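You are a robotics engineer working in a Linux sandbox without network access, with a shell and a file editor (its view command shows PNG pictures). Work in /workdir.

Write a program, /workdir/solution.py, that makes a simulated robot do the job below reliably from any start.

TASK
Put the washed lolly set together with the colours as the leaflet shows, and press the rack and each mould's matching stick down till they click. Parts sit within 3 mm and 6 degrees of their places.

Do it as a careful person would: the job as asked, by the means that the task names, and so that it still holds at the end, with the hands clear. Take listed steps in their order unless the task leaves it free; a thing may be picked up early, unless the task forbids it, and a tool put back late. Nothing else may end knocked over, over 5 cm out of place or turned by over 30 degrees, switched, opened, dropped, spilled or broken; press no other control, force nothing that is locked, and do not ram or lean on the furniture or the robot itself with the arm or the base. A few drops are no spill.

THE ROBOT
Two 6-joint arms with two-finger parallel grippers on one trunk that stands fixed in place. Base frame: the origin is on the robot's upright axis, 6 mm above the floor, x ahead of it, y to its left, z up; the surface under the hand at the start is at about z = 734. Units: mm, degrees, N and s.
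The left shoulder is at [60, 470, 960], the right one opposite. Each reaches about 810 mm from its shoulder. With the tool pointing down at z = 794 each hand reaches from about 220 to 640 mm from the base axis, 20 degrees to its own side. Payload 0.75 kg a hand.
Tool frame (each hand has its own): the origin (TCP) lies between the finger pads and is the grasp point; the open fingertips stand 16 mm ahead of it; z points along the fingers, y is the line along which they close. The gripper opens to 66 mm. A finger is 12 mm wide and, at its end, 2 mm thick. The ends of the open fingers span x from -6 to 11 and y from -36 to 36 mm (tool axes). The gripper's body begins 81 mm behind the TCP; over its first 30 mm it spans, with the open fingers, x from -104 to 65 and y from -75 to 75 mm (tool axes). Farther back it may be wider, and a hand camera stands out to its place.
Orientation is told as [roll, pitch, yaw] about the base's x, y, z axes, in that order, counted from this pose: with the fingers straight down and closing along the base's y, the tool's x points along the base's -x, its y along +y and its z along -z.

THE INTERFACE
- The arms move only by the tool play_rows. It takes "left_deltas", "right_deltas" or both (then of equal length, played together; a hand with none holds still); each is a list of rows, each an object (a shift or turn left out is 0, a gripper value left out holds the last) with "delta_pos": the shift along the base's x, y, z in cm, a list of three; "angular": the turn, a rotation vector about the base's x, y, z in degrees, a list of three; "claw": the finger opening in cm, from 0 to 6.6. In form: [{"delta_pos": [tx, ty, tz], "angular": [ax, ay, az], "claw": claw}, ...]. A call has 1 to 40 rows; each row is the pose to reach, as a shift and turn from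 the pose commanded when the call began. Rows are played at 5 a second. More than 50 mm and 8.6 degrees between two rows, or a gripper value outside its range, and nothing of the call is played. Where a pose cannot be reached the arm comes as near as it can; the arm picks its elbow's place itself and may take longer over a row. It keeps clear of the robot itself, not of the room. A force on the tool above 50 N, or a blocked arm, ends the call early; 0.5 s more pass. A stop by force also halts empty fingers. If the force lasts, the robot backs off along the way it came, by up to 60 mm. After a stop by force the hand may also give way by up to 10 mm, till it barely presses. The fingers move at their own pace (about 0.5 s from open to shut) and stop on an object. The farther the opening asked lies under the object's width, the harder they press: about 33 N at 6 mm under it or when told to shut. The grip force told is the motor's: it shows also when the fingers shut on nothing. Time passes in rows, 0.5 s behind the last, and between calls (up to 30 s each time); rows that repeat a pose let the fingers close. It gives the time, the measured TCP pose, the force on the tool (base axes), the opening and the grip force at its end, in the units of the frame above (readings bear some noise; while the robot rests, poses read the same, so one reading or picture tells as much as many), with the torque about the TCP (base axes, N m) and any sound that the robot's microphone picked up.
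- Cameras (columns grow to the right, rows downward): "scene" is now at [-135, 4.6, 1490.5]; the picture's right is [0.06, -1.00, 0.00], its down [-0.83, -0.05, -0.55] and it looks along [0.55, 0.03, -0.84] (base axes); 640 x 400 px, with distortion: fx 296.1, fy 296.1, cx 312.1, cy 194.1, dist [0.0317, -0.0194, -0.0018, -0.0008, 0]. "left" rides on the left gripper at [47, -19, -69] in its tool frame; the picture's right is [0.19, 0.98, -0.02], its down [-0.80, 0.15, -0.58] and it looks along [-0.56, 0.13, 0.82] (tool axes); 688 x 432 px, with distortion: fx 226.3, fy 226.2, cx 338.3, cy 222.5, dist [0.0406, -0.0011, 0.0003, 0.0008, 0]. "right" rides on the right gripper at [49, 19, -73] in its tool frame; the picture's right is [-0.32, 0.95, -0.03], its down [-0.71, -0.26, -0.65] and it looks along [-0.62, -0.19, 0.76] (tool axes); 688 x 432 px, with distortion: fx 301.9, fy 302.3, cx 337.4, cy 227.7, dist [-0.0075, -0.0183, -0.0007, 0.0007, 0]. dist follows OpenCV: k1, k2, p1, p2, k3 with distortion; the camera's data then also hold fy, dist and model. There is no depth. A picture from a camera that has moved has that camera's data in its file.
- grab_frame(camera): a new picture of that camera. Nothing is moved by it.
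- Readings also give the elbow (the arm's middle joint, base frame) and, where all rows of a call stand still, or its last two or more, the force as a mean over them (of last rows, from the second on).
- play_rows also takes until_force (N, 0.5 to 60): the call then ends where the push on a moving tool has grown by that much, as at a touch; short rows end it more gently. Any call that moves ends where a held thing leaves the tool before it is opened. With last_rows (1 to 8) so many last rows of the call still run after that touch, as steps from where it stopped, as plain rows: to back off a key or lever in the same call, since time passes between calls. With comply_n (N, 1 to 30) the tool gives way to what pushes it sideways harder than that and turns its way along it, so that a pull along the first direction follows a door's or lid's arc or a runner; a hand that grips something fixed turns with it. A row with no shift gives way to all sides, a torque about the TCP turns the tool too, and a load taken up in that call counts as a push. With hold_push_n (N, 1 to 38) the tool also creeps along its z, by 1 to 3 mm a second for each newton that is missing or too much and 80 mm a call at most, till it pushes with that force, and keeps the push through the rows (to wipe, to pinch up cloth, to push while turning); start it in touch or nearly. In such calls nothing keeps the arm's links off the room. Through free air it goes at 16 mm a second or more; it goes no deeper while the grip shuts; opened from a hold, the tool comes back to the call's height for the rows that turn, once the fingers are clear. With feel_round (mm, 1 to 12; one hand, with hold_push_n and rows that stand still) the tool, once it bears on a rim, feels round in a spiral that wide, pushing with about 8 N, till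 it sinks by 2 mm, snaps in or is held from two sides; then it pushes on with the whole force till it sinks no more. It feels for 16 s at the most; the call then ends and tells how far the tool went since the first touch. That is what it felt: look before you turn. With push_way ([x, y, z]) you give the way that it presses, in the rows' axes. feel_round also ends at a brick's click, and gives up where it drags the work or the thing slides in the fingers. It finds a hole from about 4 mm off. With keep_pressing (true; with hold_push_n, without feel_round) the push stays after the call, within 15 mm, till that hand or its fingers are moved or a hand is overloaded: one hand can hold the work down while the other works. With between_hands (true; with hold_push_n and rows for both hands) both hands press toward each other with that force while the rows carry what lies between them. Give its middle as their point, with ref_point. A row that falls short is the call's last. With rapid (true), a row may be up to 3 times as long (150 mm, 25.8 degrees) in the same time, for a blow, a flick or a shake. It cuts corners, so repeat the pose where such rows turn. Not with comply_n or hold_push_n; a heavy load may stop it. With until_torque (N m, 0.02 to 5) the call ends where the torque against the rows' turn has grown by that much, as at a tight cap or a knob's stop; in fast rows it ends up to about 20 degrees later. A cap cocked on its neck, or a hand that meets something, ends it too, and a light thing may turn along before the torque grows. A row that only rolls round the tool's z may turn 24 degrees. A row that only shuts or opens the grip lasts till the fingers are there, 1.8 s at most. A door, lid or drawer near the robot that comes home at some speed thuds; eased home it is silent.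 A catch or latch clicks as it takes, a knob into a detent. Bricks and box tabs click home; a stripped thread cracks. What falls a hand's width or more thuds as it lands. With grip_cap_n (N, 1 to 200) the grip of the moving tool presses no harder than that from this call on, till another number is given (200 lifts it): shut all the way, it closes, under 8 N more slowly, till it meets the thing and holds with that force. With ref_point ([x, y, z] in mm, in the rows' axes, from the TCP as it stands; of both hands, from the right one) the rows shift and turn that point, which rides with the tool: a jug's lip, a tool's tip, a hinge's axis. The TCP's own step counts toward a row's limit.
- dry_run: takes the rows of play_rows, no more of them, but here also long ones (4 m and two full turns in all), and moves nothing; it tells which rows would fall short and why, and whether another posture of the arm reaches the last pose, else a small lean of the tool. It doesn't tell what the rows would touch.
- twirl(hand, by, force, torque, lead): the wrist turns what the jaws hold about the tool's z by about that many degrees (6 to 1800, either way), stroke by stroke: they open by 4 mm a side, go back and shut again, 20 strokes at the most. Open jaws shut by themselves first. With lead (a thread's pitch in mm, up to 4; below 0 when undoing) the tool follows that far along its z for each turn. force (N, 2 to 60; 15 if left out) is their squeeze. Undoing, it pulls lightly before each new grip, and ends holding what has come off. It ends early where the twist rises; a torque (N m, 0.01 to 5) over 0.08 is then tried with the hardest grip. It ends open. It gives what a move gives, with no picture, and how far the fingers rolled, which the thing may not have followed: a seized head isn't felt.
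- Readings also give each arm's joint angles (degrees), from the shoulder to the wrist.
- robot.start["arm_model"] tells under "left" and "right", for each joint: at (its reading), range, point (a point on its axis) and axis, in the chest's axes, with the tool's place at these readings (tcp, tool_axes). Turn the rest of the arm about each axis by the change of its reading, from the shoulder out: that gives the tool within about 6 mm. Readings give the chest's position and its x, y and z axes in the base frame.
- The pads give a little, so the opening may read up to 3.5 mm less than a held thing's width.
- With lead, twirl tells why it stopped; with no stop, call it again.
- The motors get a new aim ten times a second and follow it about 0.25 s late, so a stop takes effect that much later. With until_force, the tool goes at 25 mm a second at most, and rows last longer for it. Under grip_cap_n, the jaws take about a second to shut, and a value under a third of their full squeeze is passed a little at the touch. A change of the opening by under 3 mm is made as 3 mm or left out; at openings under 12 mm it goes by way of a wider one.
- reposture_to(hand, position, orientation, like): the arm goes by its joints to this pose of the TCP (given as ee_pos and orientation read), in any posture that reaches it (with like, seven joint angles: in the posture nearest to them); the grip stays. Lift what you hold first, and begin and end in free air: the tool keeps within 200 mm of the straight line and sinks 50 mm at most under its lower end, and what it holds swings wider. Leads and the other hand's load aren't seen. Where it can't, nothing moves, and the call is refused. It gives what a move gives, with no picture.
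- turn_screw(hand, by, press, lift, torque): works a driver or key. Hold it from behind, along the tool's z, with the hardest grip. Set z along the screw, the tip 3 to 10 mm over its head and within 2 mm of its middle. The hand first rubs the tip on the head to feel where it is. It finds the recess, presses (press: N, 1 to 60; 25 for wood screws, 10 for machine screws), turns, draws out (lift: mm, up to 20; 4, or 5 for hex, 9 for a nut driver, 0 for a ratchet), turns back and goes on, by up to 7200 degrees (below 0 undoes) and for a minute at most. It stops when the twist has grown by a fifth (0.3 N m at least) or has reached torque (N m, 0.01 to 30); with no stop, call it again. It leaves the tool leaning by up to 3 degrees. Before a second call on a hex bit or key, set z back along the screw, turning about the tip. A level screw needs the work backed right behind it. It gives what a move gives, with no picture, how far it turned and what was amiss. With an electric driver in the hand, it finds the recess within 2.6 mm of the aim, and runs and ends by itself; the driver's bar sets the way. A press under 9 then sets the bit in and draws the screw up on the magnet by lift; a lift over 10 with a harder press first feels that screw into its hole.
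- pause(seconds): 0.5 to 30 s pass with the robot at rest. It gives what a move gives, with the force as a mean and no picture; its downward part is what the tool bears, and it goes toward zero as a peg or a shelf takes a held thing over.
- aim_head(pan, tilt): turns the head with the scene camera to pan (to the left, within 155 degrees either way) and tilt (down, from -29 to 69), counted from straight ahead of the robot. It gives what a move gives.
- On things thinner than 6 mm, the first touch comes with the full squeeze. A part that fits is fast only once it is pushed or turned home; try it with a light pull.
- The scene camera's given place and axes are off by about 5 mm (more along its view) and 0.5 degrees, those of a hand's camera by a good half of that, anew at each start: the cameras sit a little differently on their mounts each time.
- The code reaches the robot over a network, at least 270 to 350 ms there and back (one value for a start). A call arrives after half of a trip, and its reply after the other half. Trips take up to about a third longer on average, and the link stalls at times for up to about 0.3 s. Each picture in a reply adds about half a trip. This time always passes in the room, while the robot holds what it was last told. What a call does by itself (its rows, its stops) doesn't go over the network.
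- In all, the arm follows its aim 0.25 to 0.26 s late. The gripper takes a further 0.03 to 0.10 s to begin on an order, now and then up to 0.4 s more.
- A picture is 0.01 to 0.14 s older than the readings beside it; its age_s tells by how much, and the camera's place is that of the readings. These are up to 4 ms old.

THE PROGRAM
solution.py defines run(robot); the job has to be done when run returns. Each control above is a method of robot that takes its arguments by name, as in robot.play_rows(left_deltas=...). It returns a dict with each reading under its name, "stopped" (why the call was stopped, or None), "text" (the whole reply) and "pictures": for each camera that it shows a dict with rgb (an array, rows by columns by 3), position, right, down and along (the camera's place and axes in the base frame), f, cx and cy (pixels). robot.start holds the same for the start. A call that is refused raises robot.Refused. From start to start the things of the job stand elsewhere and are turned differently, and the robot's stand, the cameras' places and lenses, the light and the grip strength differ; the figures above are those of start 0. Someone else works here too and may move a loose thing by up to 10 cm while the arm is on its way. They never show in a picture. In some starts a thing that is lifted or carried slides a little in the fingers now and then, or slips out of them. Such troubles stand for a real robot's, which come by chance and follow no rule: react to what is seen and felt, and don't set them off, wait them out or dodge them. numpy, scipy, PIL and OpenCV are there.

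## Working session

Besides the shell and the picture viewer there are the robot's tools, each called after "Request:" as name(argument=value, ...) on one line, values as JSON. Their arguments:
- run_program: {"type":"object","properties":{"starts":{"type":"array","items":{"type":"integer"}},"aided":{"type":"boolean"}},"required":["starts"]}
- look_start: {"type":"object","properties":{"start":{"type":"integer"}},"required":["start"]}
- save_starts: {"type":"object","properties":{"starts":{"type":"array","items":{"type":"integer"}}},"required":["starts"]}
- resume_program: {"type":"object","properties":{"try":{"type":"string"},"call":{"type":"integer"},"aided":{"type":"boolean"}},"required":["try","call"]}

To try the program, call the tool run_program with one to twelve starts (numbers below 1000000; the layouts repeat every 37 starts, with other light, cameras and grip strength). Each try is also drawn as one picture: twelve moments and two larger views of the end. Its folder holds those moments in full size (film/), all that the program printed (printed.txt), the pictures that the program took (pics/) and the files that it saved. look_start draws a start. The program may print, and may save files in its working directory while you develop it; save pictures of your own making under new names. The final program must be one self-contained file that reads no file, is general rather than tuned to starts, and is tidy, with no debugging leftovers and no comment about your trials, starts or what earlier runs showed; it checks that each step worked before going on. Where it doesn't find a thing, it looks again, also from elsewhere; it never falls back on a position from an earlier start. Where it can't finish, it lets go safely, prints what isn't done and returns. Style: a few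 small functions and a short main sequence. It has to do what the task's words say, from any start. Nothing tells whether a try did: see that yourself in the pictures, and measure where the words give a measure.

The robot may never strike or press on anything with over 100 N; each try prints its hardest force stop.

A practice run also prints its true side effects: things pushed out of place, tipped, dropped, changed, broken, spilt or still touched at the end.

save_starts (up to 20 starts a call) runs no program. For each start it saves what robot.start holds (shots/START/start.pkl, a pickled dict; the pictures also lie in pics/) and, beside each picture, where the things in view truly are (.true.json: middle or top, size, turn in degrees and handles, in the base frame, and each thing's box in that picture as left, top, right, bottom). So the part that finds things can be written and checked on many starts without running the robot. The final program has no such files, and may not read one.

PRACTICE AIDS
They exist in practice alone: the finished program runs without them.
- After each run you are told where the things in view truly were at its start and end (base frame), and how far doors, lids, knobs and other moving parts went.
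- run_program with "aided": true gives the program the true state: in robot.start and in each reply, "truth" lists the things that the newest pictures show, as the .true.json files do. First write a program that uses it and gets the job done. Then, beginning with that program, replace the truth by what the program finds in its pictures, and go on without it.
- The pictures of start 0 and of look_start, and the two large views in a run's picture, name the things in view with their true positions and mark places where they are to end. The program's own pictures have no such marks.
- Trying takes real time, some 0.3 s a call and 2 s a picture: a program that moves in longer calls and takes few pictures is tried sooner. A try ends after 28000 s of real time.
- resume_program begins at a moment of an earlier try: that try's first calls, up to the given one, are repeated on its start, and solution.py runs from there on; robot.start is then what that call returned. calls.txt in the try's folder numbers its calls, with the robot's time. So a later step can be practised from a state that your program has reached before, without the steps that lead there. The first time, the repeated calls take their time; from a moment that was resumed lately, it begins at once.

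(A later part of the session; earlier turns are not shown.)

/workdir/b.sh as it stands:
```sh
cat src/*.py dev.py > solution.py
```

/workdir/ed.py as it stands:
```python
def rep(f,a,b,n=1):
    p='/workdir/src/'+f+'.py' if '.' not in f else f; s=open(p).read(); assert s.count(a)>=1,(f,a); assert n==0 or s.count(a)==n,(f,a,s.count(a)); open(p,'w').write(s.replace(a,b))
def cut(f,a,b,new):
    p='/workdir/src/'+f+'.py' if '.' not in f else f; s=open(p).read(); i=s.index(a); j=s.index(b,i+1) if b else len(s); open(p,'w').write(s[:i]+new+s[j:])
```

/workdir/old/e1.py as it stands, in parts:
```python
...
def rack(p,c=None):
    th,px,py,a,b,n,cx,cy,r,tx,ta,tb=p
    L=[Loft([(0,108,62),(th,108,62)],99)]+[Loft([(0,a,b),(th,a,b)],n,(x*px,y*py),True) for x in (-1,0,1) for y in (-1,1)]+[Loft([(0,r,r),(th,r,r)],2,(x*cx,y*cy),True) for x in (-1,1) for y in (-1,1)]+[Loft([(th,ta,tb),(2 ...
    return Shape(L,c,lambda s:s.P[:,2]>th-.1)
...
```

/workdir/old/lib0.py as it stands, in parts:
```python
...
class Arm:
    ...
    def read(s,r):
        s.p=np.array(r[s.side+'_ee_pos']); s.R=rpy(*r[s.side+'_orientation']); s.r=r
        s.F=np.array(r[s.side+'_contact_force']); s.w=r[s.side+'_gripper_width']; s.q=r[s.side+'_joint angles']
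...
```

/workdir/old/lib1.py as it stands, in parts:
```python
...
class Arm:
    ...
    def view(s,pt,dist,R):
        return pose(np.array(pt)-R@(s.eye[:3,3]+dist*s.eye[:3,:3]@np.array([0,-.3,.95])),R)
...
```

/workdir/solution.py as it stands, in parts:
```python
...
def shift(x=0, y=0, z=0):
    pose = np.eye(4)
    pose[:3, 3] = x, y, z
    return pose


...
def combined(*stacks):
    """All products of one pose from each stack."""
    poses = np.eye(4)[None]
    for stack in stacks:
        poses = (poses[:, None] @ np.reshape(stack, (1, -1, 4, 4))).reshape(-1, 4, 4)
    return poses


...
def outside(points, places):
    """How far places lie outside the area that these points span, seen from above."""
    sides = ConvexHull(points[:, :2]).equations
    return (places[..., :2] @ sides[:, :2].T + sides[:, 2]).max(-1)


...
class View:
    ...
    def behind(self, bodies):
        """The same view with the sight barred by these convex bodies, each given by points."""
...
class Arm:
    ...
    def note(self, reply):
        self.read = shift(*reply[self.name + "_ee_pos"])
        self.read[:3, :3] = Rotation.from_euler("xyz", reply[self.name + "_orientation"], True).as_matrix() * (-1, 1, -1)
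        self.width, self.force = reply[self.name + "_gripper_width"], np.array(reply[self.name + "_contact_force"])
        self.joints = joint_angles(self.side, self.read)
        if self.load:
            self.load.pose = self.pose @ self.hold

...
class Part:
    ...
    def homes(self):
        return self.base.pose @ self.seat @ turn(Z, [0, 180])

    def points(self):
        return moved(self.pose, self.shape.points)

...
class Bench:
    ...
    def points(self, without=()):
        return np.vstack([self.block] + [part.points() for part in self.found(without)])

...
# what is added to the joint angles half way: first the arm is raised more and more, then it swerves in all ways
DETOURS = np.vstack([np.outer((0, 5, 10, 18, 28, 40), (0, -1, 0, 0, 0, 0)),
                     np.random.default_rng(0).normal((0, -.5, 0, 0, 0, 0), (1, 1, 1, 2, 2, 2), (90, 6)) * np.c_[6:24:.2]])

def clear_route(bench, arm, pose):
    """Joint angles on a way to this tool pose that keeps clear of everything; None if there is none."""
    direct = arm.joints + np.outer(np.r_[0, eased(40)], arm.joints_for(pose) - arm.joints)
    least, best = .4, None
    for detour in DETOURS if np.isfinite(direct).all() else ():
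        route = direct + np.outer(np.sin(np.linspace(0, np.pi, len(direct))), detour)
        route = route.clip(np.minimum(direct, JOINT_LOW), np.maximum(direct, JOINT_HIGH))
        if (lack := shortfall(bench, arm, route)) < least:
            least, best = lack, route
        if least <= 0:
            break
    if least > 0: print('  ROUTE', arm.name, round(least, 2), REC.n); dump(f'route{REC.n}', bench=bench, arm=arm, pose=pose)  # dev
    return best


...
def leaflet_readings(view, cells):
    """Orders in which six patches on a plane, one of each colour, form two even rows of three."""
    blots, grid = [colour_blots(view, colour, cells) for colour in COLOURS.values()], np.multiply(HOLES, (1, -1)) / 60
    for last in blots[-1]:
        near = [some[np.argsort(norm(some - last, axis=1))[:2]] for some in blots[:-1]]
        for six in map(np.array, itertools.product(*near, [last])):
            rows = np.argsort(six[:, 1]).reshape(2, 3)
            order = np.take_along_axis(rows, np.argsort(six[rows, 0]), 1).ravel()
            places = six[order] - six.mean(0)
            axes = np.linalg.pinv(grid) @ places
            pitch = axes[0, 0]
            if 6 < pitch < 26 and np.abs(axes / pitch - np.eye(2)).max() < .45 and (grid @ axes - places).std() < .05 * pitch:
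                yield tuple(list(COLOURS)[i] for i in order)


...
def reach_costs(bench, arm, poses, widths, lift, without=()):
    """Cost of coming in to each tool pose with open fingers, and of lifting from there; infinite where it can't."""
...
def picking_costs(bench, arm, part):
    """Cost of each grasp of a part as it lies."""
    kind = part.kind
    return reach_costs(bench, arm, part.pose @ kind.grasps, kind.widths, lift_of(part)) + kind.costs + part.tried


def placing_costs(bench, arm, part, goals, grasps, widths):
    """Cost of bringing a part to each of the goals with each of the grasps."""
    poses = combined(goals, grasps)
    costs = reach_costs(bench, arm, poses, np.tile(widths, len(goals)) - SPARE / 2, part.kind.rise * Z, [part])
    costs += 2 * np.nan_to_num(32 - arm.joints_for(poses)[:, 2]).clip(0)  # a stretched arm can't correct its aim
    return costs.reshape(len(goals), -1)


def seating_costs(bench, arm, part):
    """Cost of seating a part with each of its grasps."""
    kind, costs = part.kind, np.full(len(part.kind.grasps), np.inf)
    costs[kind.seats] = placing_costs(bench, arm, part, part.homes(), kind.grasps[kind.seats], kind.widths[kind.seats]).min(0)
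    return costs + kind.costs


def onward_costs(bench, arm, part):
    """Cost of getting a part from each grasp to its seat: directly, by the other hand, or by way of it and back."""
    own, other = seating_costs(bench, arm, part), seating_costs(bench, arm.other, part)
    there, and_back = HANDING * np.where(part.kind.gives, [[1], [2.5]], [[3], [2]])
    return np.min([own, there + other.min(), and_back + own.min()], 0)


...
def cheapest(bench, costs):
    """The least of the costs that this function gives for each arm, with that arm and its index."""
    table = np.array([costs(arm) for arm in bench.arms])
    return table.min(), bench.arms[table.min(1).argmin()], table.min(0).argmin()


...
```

```bash
cd /workdir && sh b.sh && python -c "import ast;ast.parse(open('solution.py').read())" && awk 'length>120 && !/# dev$/ {print FILENAME": "FNR": "length}' src/*.py
```

```text
src/e_arm.py: 37: 121
src/f_bench.py: 117: 122
src/g_find.py: 46: 122
src/g_find.py: 89: 126
src/h_grasp.py: 9: 122
src/h_grasp.py: 29: 122
src/h_grasp.py: 101: 126
src/h_grasp.py: 191: 121
src/i_build.py: 169: 128
src/z_main.py: 49: 122
```

```bash
cd /workdir && for s in e_arm:37 f_bench:117 g_find:46 g_find:89 h_grasp:9 h_grasp:29 h_grasp:101 h_grasp:191 i_build:169 z_main:49; do f=${s%:*}; n=${s#*:}; echo "--$s"; sed -n "${n}p" src/$f.py; done
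```

```text
--e_arm:37
        self.read[:3, :3] = Rotation.from_euler("xyz", reply[self.name + "_orientation"], True).as_matrix() * (-1, 1, -1)
--f_bench:117
                     np.random.default_rng(0).normal((0, -.5, 0, 0, 0, 0), (1, 1, 1, 2, 2, 2), (90, 6)) * np.c_[6:24:.2]])
--g_find:46
    views, found = [view.behind([bench.stand.points(), bench.rack.points()]) for view in views], [(np.zeros((0, 3)), .65)]
--g_find:89
            if 6 < pitch < 26 and np.abs(axes / pitch - np.eye(2)).max() < .45 and (grid @ axes - places).std() < .05 * pitch:
--h_grasp:9
    """Grasps of a point, rolled about the part's axis and tilted from it; with their costs and what they are good for."""
--h_grasp:29
        self.grasps, self.costs, self.seats, self.gives, self.widths = map(np.array, zip(*table)) if table else [None] * 5
--h_grasp:101
    costs[kind.seats] = placing_costs(bench, arm, part, part.homes(), kind.grasps[kind.seats], kind.widths[kind.seats]).min(0)
--h_grasp:191
    room = np.min([cKDTree(bench.points([part])).query(spots)[0], bench.clutter.query(spots)[0], outside(way, spots)], 0)
--i_build:169
    costs = reach_costs(bench, arm, combined(path, bench.rack.seat, kind.grasps), np.tile(kind.widths, len(path)), 0 * Z, along)
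--z_main:49
    return 30 * covered + cheapest(bench, lambda arm: picking_costs(bench, arm, part) + onward_costs(bench, arm, part))[0]
```

```bash
cd /workdir && cat src/a_geometry.py src/b_shapes.py
```

```text
"""Puts the lolly set together: rack onto the stand, moulds into the rack, sticks into the moulds."""
import copy
import itertools
from collections import Counter, namedtuple
from contextlib import suppress

import cv2
import numpy as np
from numpy.linalg import inv, norm
from scipy import ndimage
from scipy.optimize import least_squares, linear_sum_assignment
from scipy.spatial import ConvexHull, cKDTree
from scipy.spatial.distance import cdist
from scipy.spatial.transform import Rotation

# ---------------------------------------------------------------- geometry (mm and degrees)

X, Y, Z = np.eye(3)


def unit(v):
    return v / (norm(v, axis=-1, keepdims=True) + 1e-12)


def shift(x=0, y=0, z=0):
    pose = np.eye(4)
    pose[:3, 3] = x, y, z
    return pose


def turn(axis, angle):
    return twist(np.multiply.outer(angle, np.r_[0, 0, 0, axis]))


def twist(step):
    """Pose for a shift and a rotation vector, or a stack of poses for many."""
    step = np.asarray(step, float)
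    poses = np.tile(np.eye(4), (step.size // 6, 1, 1))
    poses[:, :3, :3] = Rotation.from_rotvec(step.reshape(-1, 6)[:, 3:], degrees=True).as_matrix()
    poses[:, :3, 3] = step.reshape(-1, 6)[:, :3]
    return poses.reshape(step.shape[:-1] + (4, 4))


def untwist(pose):
    return np.r_[pose[:3, 3], Rotation.from_matrix(pose[:3, :3]).as_rotvec(degrees=True)]


def apart(a, b):
    """Distance and angle between two poses."""
    step = untwist(inv(a) @ b)
    return norm(step[:3]), norm(step[3:])


def frame(origin, z_axis, x_hint):
    z_axis = unit(np.asarray(z_axis, float))
    y_axis = unit(np.cross(z_axis, x_hint))
    pose = shift(*origin)
    pose[:3, :3] = np.c_[np.cross(y_axis, z_axis), y_axis, z_axis]
    return pose


def moved(pose, points):
    """The points carried by a pose, or by each of a stack of poses."""
    origin = pose[:3, 3] if pose.ndim == 2 else pose[..., None, :3, 3]
    return points @ np.swapaxes(pose[..., :3, :3], -1, -2) + origin


def combined(*stacks):
    """All products of one pose from each stack."""
    poses = np.eye(4)[None]
    for stack in stacks:
        poses = (poses[:, None] @ np.reshape(stack, (1, -1, 4, 4))).reshape(-1, 4, 4)
    return poses


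def lattice(*axes):
    return np.stack(np.meshgrid(*axes, indexing="ij"), -1)


def outside(points, places):
    """How far places lie outside the area that these points span, seen from above."""
    sides = ConvexHull(points[:, :2]).equations
    return (places[..., :2] @ sides[:, :2].T + sides[:, 2]).max(-1)


# ---------------------------------------------------------------- shapes of the parts


class Loft:
    """Solid or cavity through rings (z, half length, half width); power 2 is round, SQUARE has corners."""

    SQUARE = 60

    def __init__(self, rings, power=2, at=(0, 0), hollow=False):
        self.rings, self.power, self.at, self.hollow = np.array(rings, float), power, np.array(at, float), hollow

    def scaled(self, scale):
        return Loft(self.rings * scale, self.power, self.at * scale, self.hollow)

    def edges(self):
        """For each edge: its two ends and the normals of the two faces that meet there."""
        if self.power == self.SQUARE:
            outline = np.array([[1., 1], [-1, 1], [-1, -1], [1, -1]])
        else:
            angles = np.linspace(0, 2 * np.pi, 32 if self.rings[:, 1].max() > 8 else 16, endpoint=False)
            outline = np.c_[np.cos(angles), np.sin(angles)]
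            outline /= norm(outline, self.power, axis=1, keepdims=True)
        start = np.array([np.c_[outline * (a, b) + self.at, np.full(len(outline), z)] for z, a, b in self.rings])
        end = np.roll(start, -1, 1)
        sides = unit(np.cross(end[1:] - start[:-1], start[1:] - end[:-1])) * (-1 if self.hollow else 1)
        top = np.zeros_like(start[:1]) + Z
        faces = np.concatenate([-top, sides, top])
        around = np.stack([start, end, faces[:-1], faces[1:]], 2)
        along = np.stack([start[:-1], start[1:], sides, np.roll(sides, 1, 1)], 2)
        return np.concatenate([around, along]).reshape(-1, 4, 3)

    def holds(self, points, margin):
        z, a, b = self.rings.T
        x, y = np.abs(points[:, :2] - self.at).T
        inside = (points[:, 2] > z[0] - margin) & (points[:, 2] < z[-1] + margin)
        inside &= (x < a.max() + margin) & (y < b.max() + margin)
        height = points[inside, 2]
        x, y = x[inside] / (np.interp(height, z, a) + margin), y[inside] / (np.interp(height, z, b) + margin)
        inside[inside] = x ** self.power + y ** self.power < 1
        return inside


class Shape:
    """Lofts joined into one body, with points along its edges."""

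    def __init__(self, lofts, scale=1.0, seen_above=-np.inf):
        self.lofts = [loft.scaled(scale) for loft in lofts]
        edges = np.concatenate([loft.edges() for loft in self.lofts])
        counts = np.ceil(norm(edges[:, 1] - edges[:, 0], axis=1) / 3.1 / scale).astype(int)
        share = np.concatenate([(np.arange(n) + .5) / n for n in counts])[:, None]
        start, end, self.left_normals, self.right_normals = np.repeat(edges, counts, 0).transpose(1, 0, 2)
        self.points, self.tangents = start + share * (end - start), unit(end - start)
        self.wanted = self.points[:, 2] > seen_above * scale
        self.sharp = (self.left_normals * self.right_normals).sum(1) < .4
        self.outlines = {}
        outward = unit(self.left_normals + self.right_normals)
        spread = np.unique(np.round(self.points / 8), axis=0, return_index=True)[1]
        self.core, halo = (self.points - 1.5 * outward)[spread], (self.points + 6 * outward)[spread]
        self.halo = halo[~np.any([loft.holds(halo, 3) for loft in self.lofts], 0)]
        self.middle = self.points.mean(0)

    def holds(self, points, margin=0.0):
        inside = np.zeros(len(points), bool)
        for loft in self.lofts:
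            if loft.hollow:
                inside[inside] = ~loft.holds(points[inside], -margin)
            else:
                inside |= loft.holds(points, margin)
        return inside

    def hides(self, points, eye, margin=-.3, steps=np.arange(2, 140, 2)):
        """Which of the points have the body between them and the eye."""
        probes = (points[:, None] + unit(eye - points)[:, None] * steps[:, None]).reshape(-1, 3)
        hit = ((probes > self.points.min(0) - margin) & (probes < self.points.max(0) + margin)).all(1)
        hit[hit] = self.holds(probes[hit], margin)
        return hit.reshape(len(points), len(steps)).any(1)

    def outline(self, eye):
        """Edge points seen from the eye, their tangents, outward normals, and which border on the background."""
        key = tuple(np.round(unit(eye) * 40)) + (round(np.log(norm(eye)) * 10),)
        if key not in self.outlines:
            if len(self.outlines) > 150:
                self.outlines.clear()
            sight = unit(eye - self.points)
            left, right = (self.left_normals * sight).sum(1) > 0, (self.right_normals * sight).sum(1) > 0
            seen = np.flatnonzero(self.wanted & ((left ^ right) | (left & right & self.sharp)))
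            seen = seen[~self.hides(self.points[seen], eye)]
            outward = unit(np.cross(self.tangents[seen], sight[seen]))
            outward *= np.sign((outward * (self.left_normals + self.right_normals)[seen]).sum(1))[:, None]
            backed = self.hides(self.points[seen] + 1.2 * outward, eye, 0, np.arange(-80, 80, 2))
            self.outlines[key] = self.points[seen], self.tangents[seen], outward, (left ^ right)[seen] & ~backed
        return self.outlines[key]


CORNERS = list(itertools.product((-1, 1), (-1, 1)))
PEGS = [(96 * x, 50 * y) for x, y in CORNERS]
HOLES = [(x, y) for y in (30, -30) for x in (-60, 0, 60)]
RACK = ([Loft([(0, 108, 62), (5, 108, 62)], Loft.SQUARE)]
        + [Loft([(0, 21.7, 15.3), (5, 21.7, 15.3)], 3.66, at, hollow=True) for at in HOLES]
        + [Loft([(0, 4.4, 4.4), (5, 4.4, 4.4)], 2, at, hollow=True) for at in PEGS]
        + [Loft([(5, 3.5, 19.5), (26, 3.5, 19.5)], Loft.SQUARE, (x, 0)) for x in (-103, 103)])
STAND = ([Loft([(0, 111, 67.4), (14.4, 111, 67.4)], Loft.SQUARE),
          Loft([(5.3, 108.3, 64.7), (14.4, 108.3, 64.7)], Loft.SQUARE, hollow=True)]
         + [Loft([(5.3, 6.5, 6.5), (61.2, 6.5, 6.5)], 2, at) for at in PEGS]
         + [Loft([(61.2, 3.8, 3.8), (70.7, 3.8, 3.8)], 2, at) for at in PEGS])
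MOULD = [Loft([(0, 17.2, 11.3), (56.7, 20.9, 14.1)], 3.7), Loft([(56.7, 23.4, 17), (69.7, 23.4, 17)], 3.7),
         Loft([(3, 15.3, 9.4), (69.7, 19.4, 13)], 3.7, hollow=True)]
STICK = [Loft([(-51.7, 2.9, 2.9), (-50.2, 3.9, 3.9), (-6.8, 3.9, 3.9)]),
         Loft([(-6.8, 16.4, 10.4), (-3.8, 18.3, 11.9), (0, 18.3, 11.9)], 3.6),
         Loft([(0, 23.8, 17.5), (4, 23.8, 17.5)], 3.6),
         Loft([(4, 9, 5.9), (22, 11.7, 5.9), (30, 11.9, 6), (35.8, 9, 4.5)], 3.7)]
BLOCK_SIZES = (200, 115, 30), (200, 30, 115), (115, 30, 200)  # of the sticks' block, on each of its faces


def box(length, width, height):
    """A box with rings all over its sides and its top, which lies at z = 5."""
    sides = [(z, length / 2, width / 2) for z in range(5 - height, 5, 6)]
    return [Loft(sides + [(5 + d / 1e3, length / 2 - d, width / 2 - d) for d in range(0, width // 2, 5)], Loft.SQUARE)]
```

```bash
cd /workdir && cat src/c_vision.py
```

```text
# ---------------------------------------------------------------- pictures and fitting shapes to them

# a hue, how far whole parts and single pixels stray from it, and the saturations that begin to count and count fully
Colour = namedtuple("Colour", "hue spread window pale vivid")
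COLOURS = {"red": Colour(1, 14, 14, .3, .6), "orange": Colour(23, 11, 11, .4, .7),
           "yellow": Colour(46, 13, 13, .35, .65), "green": Colour(121, 17, 35, .25, .45),
           "blue": Colour(220, 16, 16, .3, .55), "purple": Colour(272, 26, 26, .2, .4)}


def hue_gap(hue, colour):
    """Difference from a colour's hue, in its spreads."""
    return ((hue - colour.hue + 180) % 360 - 180) / colour.spread


def sample(image, pixels):
    count = pixels[..., 0].size
    rows = np.zeros((count // 500 + 1, 500, 2), np.float32)
    rows.reshape(-1, 2)[:count] = np.clip(pixels, -99, 9999).reshape(-1, 2)
    values = cv2.remap(image, rows, None, cv2.INTER_LINEAR).reshape((-1,) + image.shape[2:])
    return np.float32(values[:count]).reshape(pixels.shape[:-1] + image.shape[2:])


def blur(image, sigma):
    return cv2.GaussianBlur(image, (0, 0), sigma)


class View:
    """An undistorted picture with its camera's pose; `free` tells for each pixel how deep the sight is open."""

    def __init__(self, picture, balance=1):
        self.lens = np.array([[picture["f"], 0, picture["cx"] - .5], [0, picture["fy"], picture["cy"] - .5], [0, 0, 1]])
        size = picture["rgb"].shape[1::-1]
        maps = cv2.initUndistortRectifyMap(self.lens, np.array(picture["dist"]), None, self.lens, size, cv2.CV_32FC1)
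        self.image = blur(cv2.remap(picture["rgb"], *maps, cv2.INTER_CUBIC), .6)
        inside = np.pad(np.full(np.subtract(size[::-1], 6), 3000, np.uint16), 3)
        self.free = np.minimum(inside, cv2.remap(inside, *maps, cv2.INTER_NEAREST))
        self.pose = frame(picture["position"], picture["along"], picture["right"])
        self.balance, self.tints = balance, {}

    def depths(self, points):
        return (points - self.pose[:3, 3]) @ self.pose[:3, 2]

    def pixels(self, points):
        seen = moved(inv(self.pose), points) @ self.lens.T
        return np.where(seen[..., 2:] > 1, seen[..., :2] / np.maximum(seen[..., 2:], 1), -99)

    def shows(self, points):
        return sample(self.free, self.pixels(points)) > np.abs(self.depths(points))

    def behind(self, bodies):
        """The same view with the sight barred by these convex bodies, each given by points."""
        view = copy.copy(self)
        view.free = self.free.copy()
        bodies = [body[self.depths(body) > 8] for body in bodies]
        for body in sorted(filter(len, bodies), key=lambda body: -self.depths(body).min()):
            hull, depth = cv2.convexHull(np.int32(self.pixels(body).round())), int(self.depths(body).min())
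            cv2.polylines(cv2.fillConvexPoly(view.free, hull, depth), [hull], True, depth, 5)
        view.free = np.minimum(view.free, self.free)
        return view

    def tint(self, colour):
        """Saturation of each pixel, in percent, as far as it has this colour's hue."""
        if colour not in self.tints:
            self.tints.clear()
            h, s, v = cv2.split(cv2.cvtColor(np.float32(self.image) * self.balance, cv2.COLOR_RGB2HSV))
            off = np.square(hue_gap(h, colour) * (colour.spread / colour.window))
            self.tints[colour] = np.uint8(100 * s * np.exp(-off * off) * np.clip((s * v - 4) / 8, 0, 1))
        return self.tints[colour]

    def likeness(self, colour, pixels):
        """How much these pixels look like a part of this colour, from 0 to 1."""
        return np.clip((sample(self.tint(colour), pixels) / 100 - colour.pale) / (colour.vivid - colour.pale), 0, 1)


def find_edges(view, shape, pose, reach, colour=None):
    """Matches the shape's edges with the picture's; gives points, pixels, normals and weights (0: not found)."""
    points, tangents, outward, free = shape.outline(moved(inv(pose), view.pose[:3, 3]))
    at, shown = view.pixels(moved(pose, points)), view.shows(moved(pose, points))
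    if shown.sum() < 5:
        return points[:0], at[:0], at[:0], np.zeros(0), np.zeros(0)
    points, at, free = points[shown], at[shown], free[shown]
    along = unit(view.pixels(moved(pose, points + .1 * tangents[shown])) - at)
    across = along[:, ::-1] * (1, -1)
    across *= np.sign((across * (view.pixels(moved(pose, points + .1 * outward[shown])) - at)).sum(1))[:, None]
    steps = np.arange(-round(5 * reach) - 3, round(5 * reach) + 4) / 2
    lines = at[:, None] + across[:, None] * steps[:, None]
    profile = sum(sample(view.image, lines + side * along[:, None]) for side in (-1, 0, 1)) / 3
    slope = norm(np.gradient(profile, .5, axis=1), axis=2)
    peak = np.pad((slope[:, 1:-1] >= slope[:, 2:]) & (slope[:, 1:-1] > slope[:, :-2]), ((0, 0), (1, 1)))
    merit = peak * slope ** 2 / (slope ** 2 + 60)
    if colour:
        inner, outer = (sample(view.tint(colour), lines + side * across[:, None]) / 100 for side in (-1.5, 1.5))
        merit = merit * (np.maximum(inner, outer * ~free[:, None]) > .7 * colour.pale)
        merit *= np.where(free[:, None], np.clip(5 * (inner - outer), .3 * (reach < 2), 1), .5 if reach < 2 else .3)
    rows, best = np.arange(len(at)), (merit * np.exp(-(steps / reach) ** 2 / 2)).argmax(1).clip(1, len(steps) - 2)
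    before, here, after = (slope[rows, best + k] for k in (-1, 0, 1))
    offset = steps[best] + np.clip((before - after) / np.minimum(before - 2 * here + after, -1e-3), -1, 1) / 4
    return points, at + across * offset[:, None], across, merit[rows, best], np.where(free | (not colour), 1, .3)


def misfit(view, pose, edges):
    points, found, across = edges[:3]
    return ((view.pixels(moved(pose, points)) - found) * across).sum(1)


# how far a fit may shift and turn a pose along and about its axes
FREE = np.array([12., 12, 12, 12, 12, 12])
FLAT = np.array([12, 12, 1e-3, 1e-3, 1e-3, 12])
NUDGES = np.vstack([np.zeros(6), np.eye(6) / 100])


def fit(views, shape, pose, colour=None, reaches=(5, 3, 2, 1.4, 1, 1), freedom=FREE, axes=None):
    """Draws the pose onto the pictures' edges; also gives the share of the visible edges that then match."""
    axes = pose @ shift(*shape.middle) if axes is None else axes
    offset, change = inv(axes) @ pose, np.zeros(6)
    for reach in reaches:
        matches = [(view, find_edges(view, shape, pose, reach, colour)) for view in views]
        weight, due = np.hstack([[[], []]] + [edges[3:] for _, edges in matches])
        if weight.sum() < 10:
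            return pose, 0.0
        errors = np.array([np.concatenate([misfit(view, nudged, edges) for view, edges in matches])
                           for nudged in axes @ twist(change + NUDGES) @ offset])
        slopes, step, stiffness = (errors[1:] - errors[0]) * 100, np.zeros(6), np.diag((3 * reach / freedom) ** 2)
        for _ in range(5):
            left = errors[0] + step @ slopes
            pull = slopes * weight / (1 + (left / (.5 * reach)) ** 2)
            step = -np.linalg.solve(pull @ slopes.T + stiffness, pull @ errors[0] + stiffness @ change)
        change += step
        pose = axes @ twist(change) @ offset
    return pose, np.average((np.abs(left) < 1.2 * reach) & (weight > .12), weights=due)


def refit(views, shape, pose, colour, freedom=FREE, fine=1.5):
    """The best of several fits from about this pose, since a single one can catch on the wrong edge of a rim."""
    def fit_from(start, *reaches):
        return fit(views, shape, start, colour, (*reaches, 1.9, 1.9, fine, fine), freedom, axes)

    axes = shift(*moved(pose, shape.middle))
    best = best_match([fit_from(pose, 8, 5, 4, 3), fit_from(pose)])
    if not colour:
        best = best_match([best] + [fit_from(best[0] @ shift(*9 * way), 5, 3) for way in (X, -X, Y, -Y)])
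    elif .2 < best[1] < .8:
        best = best_match([best] + [fit_from(shift(3 * x, 3 * y) @ best[0], 1.9) for x, y in CORNERS])
    return best


def best_match(fits):
    return max(fits, key=lambda found: found[1])


def best_views(views, points, count, colour=None):
    """The views that show most of these points, and of the colour at them, from nearest and from different sides."""
    rays, chosen = np.array([view.pose[:3, 3] for view in views]) - points.mean(0), []
    worth = np.array([view.shows(points).mean() ** 2 for view in views]) / norm(rays, axis=1) ** 1.5
    if colour:
        worth *= [np.mean(view.likeness(colour, view.pixels(points)) > .1) for view in views]
    while len(chosen) < count and worth.max() > 0:
        best = worth.argmax()
        chosen.append(views[best])
        worth *= 1 - .8 * np.exp(-(norm(unit(rays) - unit(rays[best]), axis=1) / .4) ** 2)
        worth[best] = 0
    return chosen


def colour_volume(views, colour, cells):
    """For each cell of space: how well the views that show it, the near ones above all, agree on this colour."""
    if len(cells) > 8:
        return np.concatenate([colour_volume(views, colour, half) for half in np.array_split(cells, 2)])
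    total, weights, count = np.zeros((3,) + cells.shape[:-1], np.float32)
    for view in views:
        pixels, rays = view.pixels(cells), cells - view.pose[:3, 3]
        shown = sample(view.free, pixels) > np.abs(rays @ view.pose[:3, 2])
        weight = shown / (np.einsum("...i,...i", rays, rays) / 200 ** 2 + .5)
        total += weight * np.log(view.likeness(colour, pixels) + .08)
        weights += weight
        count += shown
    return np.exp(total / (weights + 1e-9)) * (count >= min(2, len(views)))


def peaks(values, spacing, count):
    """Indexes of the highest local maxima."""
    where = np.argwhere((values == ndimage.maximum_filter(values, spacing)) & (values > 0))
    return [tuple(index) for index in where[np.argsort(-values[tuple(where.T)])[:count]]]


def attitudes():
    """Turns spread over all the ways that a part with a half-turn symmetry can lie."""
    return np.array([turn(Z, heading) @ turn(X, tilt) @ turn(Z, roll)
                     for tilt in np.linspace(0, 180, 14)
                     for heading in np.linspace(0, 360, max(1, round(26 * np.sin(np.radians(tilt)))), endpoint=False)
                     for roll in np.arange(0, 180, 30)])


ATTITUDES = attitudes()


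def pose_guesses(views, shape, colour, centre, count, cell=3.0, half=30):
    """Poses near the centre that fill the shape with its colour and leave the space around it free."""
    axis = np.arange(-half, half + 1)
    volume = colour_volume(views, colour, centre + cell * lattice(axis, axis, axis))
    volume = np.uint8(200 * ndimage.gaussian_filter(volume, .7)).ravel()
    strides = len(axis) ** np.array([2, 1, 0])
    shifts = lattice(*[np.arange(-6, 7, 2)] * 3).reshape(-1, 3)
    shifts = shifts[norm(shifts, axis=1) < 6.5]

    def filling(points):
        cells = np.rint((points - shape.middle) @ ATTITUDES[:, :3, :3].transpose(0, 2, 1) / cell).astype(int) @ strides
        return np.array([volume[cells + start].mean(1) for start in (shifts + half) @ strides])

    score = filling(shape.core) - .7 * filling(shape.halo)
    guesses = []
    for i in np.argsort(-score.max(0)):
        pose = shift(*centre + cell * shifts[score[:, i].argmax()]) @ ATTITUDES[i] @ shift(*-shape.middle)
        if all(pose[:3, 2] @ other[:3, 2] < .9 or abs(pose[:3, 0] @ other[:3, 0]) < .7 for other in guesses):
            guesses.append(pose)
            yield pose
        if len(guesses) == count:
            return


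NEARBY = lattice(*[np.arange(-16, 17, 8)] * 3).reshape(-1, 3)


def find_near(views, shape, colour, centre, likely):
    """Pose and match of a coloured part that lies in any way about this place; the likely poses are tried first."""
    best = shift(*centre), 0.0
    for guess in itertools.chain(likely, pose_guesses(views, shape, colour, centre, 7)):
        best = best_match([best, fit(views, shape, guess, colour, (5, 4, 3, 2, 1.4, 1))])
        if best[1] > .75:
            break
    rolls = [0, 90] if .3 < best[1] < .75 else [0]
    return best_match(refit(views, shape, start, colour, fine=1) for start in best[0] @ turn(Z, rolls))


def hue_at(views, points, colour):
    """The usual hue at these points, among the pixels that are roughly of this colour."""
    seen = [sample(view.image, view.pixels(points)) * view.shows(points)[:, None] * view.balance for view in views]
    h, s, _ = cv2.cvtColor(np.float32(seen), cv2.COLOR_RGB2HSV).T
    gaps = hue_gap(h, colour)
    return colour.hue + colour.spread * float(np.median(np.r_[0, gaps[(np.abs(gaps) < 2.5) & (s > colour.pale)]]))


def white_balance(views, points):
    """Gains of red, green and blue that make these points grey."""
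    grey = np.median(np.concatenate([sample(view.image, view.pixels(points))[view.shows(points)] for view in views]), 0)
    return grey.mean() / grey


def colour_spots(views, colour, low, high, count, cell=6.0):
    """Places in a box where something of this colour and of about a part's size lies."""
    cells = lattice(*[np.arange(a, b, cell) for a, b in zip(low, high)])
    volume = ndimage.gaussian_filter(colour_volume(views, colour, cells) - .08, 11 / cell, mode="constant")
    blobs = volume - ndimage.gaussian_filter(volume, (27 / cell, 27 / cell, 0)).clip(0)
    return [cells[index] for index in peaks(blobs - .03, 7, count)]


# the stretch of the table that is mapped: its corner, the size of a cell, and the number of cells along x and y
MAP_CORNER, MAP_CELL, MAP_SIZE = (180, -600), 3, (216, 400)


def from_above(view, image, level):
    """What an image of this view shows on the level plane at this height."""
    to = inv(view.pose)
    warp = view.lens @ np.c_[to[:3, :2] * MAP_CELL, moved(to, np.r_[MAP_CORNER, level])]
    return cv2.warpPerspective(image, warp, MAP_SIZE, flags=cv2.INTER_LINEAR | cv2.WARP_INVERSE_MAP)


def open_sight(view):
    return np.float32(cv2.erode(view.free, np.ones((11, 11))) > 2000)


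def flat_guesses(views, shape, level, count):
    """Upright poses at which the shape's low edges run along edges of the pictures."""
    field = 0
    for view in views:
        dy, dx = np.gradient(blur(from_above(view, np.log(np.float32(view.image) + 12), level + 6), .7), axis=(0, 1))
        grain = ((dx + 1j * dy) ** 2).sum(2)
        field = field + grain / (np.abs(grain) + .002) * from_above(view, open_sight(view), level + 6)
    field = np.fft.fft2(ndimage.gaussian_filter(field, 1))
    low = shape.wanted & shape.sharp & (shape.points[:, 2] < 17) & (np.abs(shape.tangents[:, 2]) < .1)
    turns, scores = turn(Z, np.arange(0, 180, 3)), []
    for pose in turns:
        stamp = np.zeros_like(field)
        columns, rows, _ = np.rint(moved(pose, shape.points[low]) / MAP_CELL).astype(int).T
        np.add.at(stamp, (rows, columns), -(moved(pose, shape.tangents[low]) @ (1, 1j, 0)) ** 2)
        scores.append(np.float32(np.fft.ifft2(field * np.fft.fft2(stamp).conj()).real))
    best = np.argmax(scores, 0)
    return [shift(*MAP_CORNER, level) @ shift(MAP_CELL * column, MAP_CELL * row) @ turns[best[row, column]]
            for row, column in peaks(np.max(scores, 0), 11, count)]


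def find_flat(views, shape, level, freedom=FLAT):
    """Pose and match of a large part where it lies flat at this height."""
    return best_match(fit(best_views(views, moved(guess, shape.core), 6), shape, guess, freedom=freedom)
                      for guess in flat_guesses(views, shape, level, 5))


def texture(view):
    """Features of each pixel that change little with the camera and its exposure, weighted by the sight's steepness."""
    r, g, b = cv2.split(np.log(np.float32(view.image) + 12))
    image = np.dstack([(r + g + b) / 5, (r - b) * .7, (g - (r + b) / 2) * .8])
    edge = np.sqrt(sum((slope ** 2).sum(2) for slope in np.gradient(blur(image, .8), axis=(0, 1))))
    edge /= blur(edge, 3) + .006
    band = blur(image, 1.3) - blur(image, 3)
    band /= np.sqrt(blur((band ** 2).sum(2), 3) + .012 ** 2)[..., None]
    features = band[..., 0], band[..., 1] - .6 * band[..., 2], 1.5 * (blur(edge, .8) - blur(edge, 3)), 1 + 0 * edge
    rows, columns = np.indices(edge.shape)
    rays = unit(np.dstack([columns, rows, 1 + 0 * rows]) @ inv(view.lens).T) @ view.pose[:3, :3].T
    return np.int8(np.rint(np.dstack(features).clip(-3, 3) * (40 * open_sight(view) * rays[..., 2] ** 2)[..., None]))


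def agreement_at(views, textures, level):
    """For each cell of a level plane: how alike it looks in the views, and in how many it is seen."""
    total, squares = np.zeros((2,) + MAP_SIZE[::-1] + (4,), np.float32)
    for view, features in zip(views, textures):
        if view.pose[2, 3] > level + 25:
            seen = from_above(view, np.float32(features), level) / 40
            total += seen
            cv2.accumulateSquare(seen, squares)
    pairs = total ** 2 - squares
    return pairs @ np.float32([1, 1, 1, 0]) / (pairs[..., 3] + 6), np.uint8(total[..., 3] * 5)


def relief(views, table):
    """Points in space on whose look the views agree: the edges and marks of all that stands on the table."""
    textures, levels = [texture(view) for view in views], np.arange(table - 9, table + 250, MAP_CELL)
    agreement, count = (np.zeros((len(levels), *MAP_SIZE[::-1]), kind) for kind in (np.float32, np.uint8))
    for i, level in enumerate(levels):
        agreement[i], count[i] = agreement_at(views, textures, level)
    del textures
    ndimage.gaussian_filter(agreement, (.6, 1.2, 1.2), output=agreement)
    best = (agreement == ndimage.maximum_filter(agreement, (7, 1, 1))) & (agreement > .22)
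    best &= agreement > ndimage.maximum_filter(agreement, (15, 5, 5)) * .75
    points = np.argwhere(best)[:, ::-1] * MAP_CELL + np.r_[MAP_CORNER, levels[0]]
    return points[unrivalled(views, points, agreement[best] * np.sqrt(count[best]))]


def unrivalled(views, points, strength):
    """Which points are seen often, and mostly with no far stronger one on the same line of sight."""
    beaten, seen = np.zeros((2, len(points)))
    for view in views:
        shown, strongest = view.shows(points), np.zeros(view.free.shape, np.float32)
        columns, rows = view.pixels(points[shown]).round().astype(int).T
        np.maximum.at(strongest, (rows, columns), strength[shown])
        beaten[shown] += strength[shown] < .7 * cv2.dilate(strongest, np.ones((5, 5)))[rows, columns]
        seen += shown
    return (beaten < .4 * seen) & (seen >= 4)
```

```bash
cd /workdir && cat > e4.py <<'EOF'
from ed import *
rep('e_arm','''        self.read = shift(*reply[self.name + "_ee_pos"])
        self.read[:3, :3] = Rotation.from_euler("xyz", reply[self.name + "_orientation"], True).as_matrix() * (-1, 1, -1)
''','''        self.read, angles = shift(*reply[self.name + "_ee_pos"]), reply[self.name + "_orientation"]
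        self.read[:3, :3] = Rotation.from_euler("xyz", angles, degrees=True).as_matrix() * (-1, 1, -1)
''')
cut('f_bench','DETOURS = ','\n\ndef clear_route','''SWERVES = np.random.default_rng(0).normal((0, -.5, 0, 0, 0, 0), (1, 1, 1, 2, 2, 2), (90, 6)) * np.c_[6:24:.2]
DETOURS = np.vstack([np.outer((0, 5, 10, 18, 28, 40), (0, -1, 0, 0, 0, 0)), SWERVES])
''')
rep('g_find','''    views, found = [view.behind([bench.stand.points(), bench.rack.points()]) for view in views], [(np.zeros((0, 3)), .65)]
''','''    views = [view.behind([bench.stand.points(), bench.rack.points()]) for view in views]
    found = [(np.zeros((0, 3)), .65)]
''')
rep('g_find','''            pitch = axes[0, 0]
            if 6 < pitch < 26 and np.abs(axes / pitch - np.eye(2)).max() < .45 and (grid @ axes - places).std() < .05 * pitch:
''','''            pitch, unevenness = axes[0, 0], (grid @ axes - places).std()
            if 6 < pitch < 26 and np.abs(axes / pitch - np.eye(2)).max() < .45 and unevenness < .05 * pitch:
''')
rep('h_grasp','''rolled about the part's axis and tilted from it; with their costs and what they are good for.''','''rolled about the part's axis and tilted from it; with their costs and their uses.''')
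rep('h_grasp','''        self.grasps, self.costs, self.seats, self.gives, self.widths = map(np.array, zip(*table)) if table else [None] * 5
''','''        if table:
            self.grasps, self.costs, self.seats, self.gives, self.widths = map(np.array, zip(*table))
''')
rep('h_grasp','''    kind, costs = part.kind, np.full(len(part.kind.grasps), np.inf)
    costs[kind.seats] = placing_costs(bench, arm, part, part.homes(), kind.grasps[kind.seats], kind.widths[kind.seats]).min(0)
''','''    kind, good, costs = part.kind, part.kind.seats, np.full(len(part.kind.grasps), np.inf)
    costs[good] = placing_costs(bench, arm, part, part.homes(), kind.grasps[good], kind.widths[good]).min(0)
''')
rep('h_grasp','''    room = np.min([cKDTree(bench.points([part])).query(spots)[0], bench.clutter.query(spots)[0], outside(way, spots)], 0)
''','''    things = cKDTree(np.vstack([bench.points([part]), bench.clutter.data]))
    room = np.minimum(things.query(spots)[0], outside(way, spots))
''')
rep('i_build','''    costs = reach_costs(bench, arm, combined(path, bench.rack.seat, kind.grasps), np.tile(kind.widths, len(path)), 0 * Z, along)
''','''    poses = combined(path, bench.rack.seat, kind.grasps)
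    costs = reach_costs(bench, arm, poses, np.tile(kind.widths, len(path)), 0 * Z, along)
''')
EOF
python e4.py && sh b.sh && python -c "import ast;ast.parse(open('solution.py').read())" && awk 'length>120 && !/# dev$/ {print FILENAME": "FNR": "length}' src/*.py; cp -r src old/src_v5; OMP_NUM_THREADS=1 timeout 300 python t7.py 030_14
```

```text
src/z_main.py: 49: 122
030_14 ON:orange stickR13/3[ 330. -220.] rR12g <350,-80 orange stick> R21/12[ 330. -260.] [350,-80 o39] bL16 pL13f yL15f <370,0 yellow stick> L13/3[590. 200.] [390,0 o10] rL17 oL15f gL49 | pR13f gR23g rR27g bR27g yL24gf oR24gf | 73
```

```bash
cd /workdir && cat > e5.py <<'EOF'
from ed import *
rep('z_main','''    return 30 * covered + cheapest(bench, lambda arm: picking_costs(bench, arm, part) + onward_costs(bench, arm, part))[0]
''','''    cost = cheapest(bench, lambda arm: picking_costs(bench, arm, part) + onward_costs(bench, arm, part))[0]
    return cost + 30 * covered
''')
EOF
python e5.py && sh b.sh && python -c "import ast;ast.parse(open('solution.py').read())" && df -h /workdir | tail -1
```

```text
/dev/vda        252G  8.6G   73G  11% /
```

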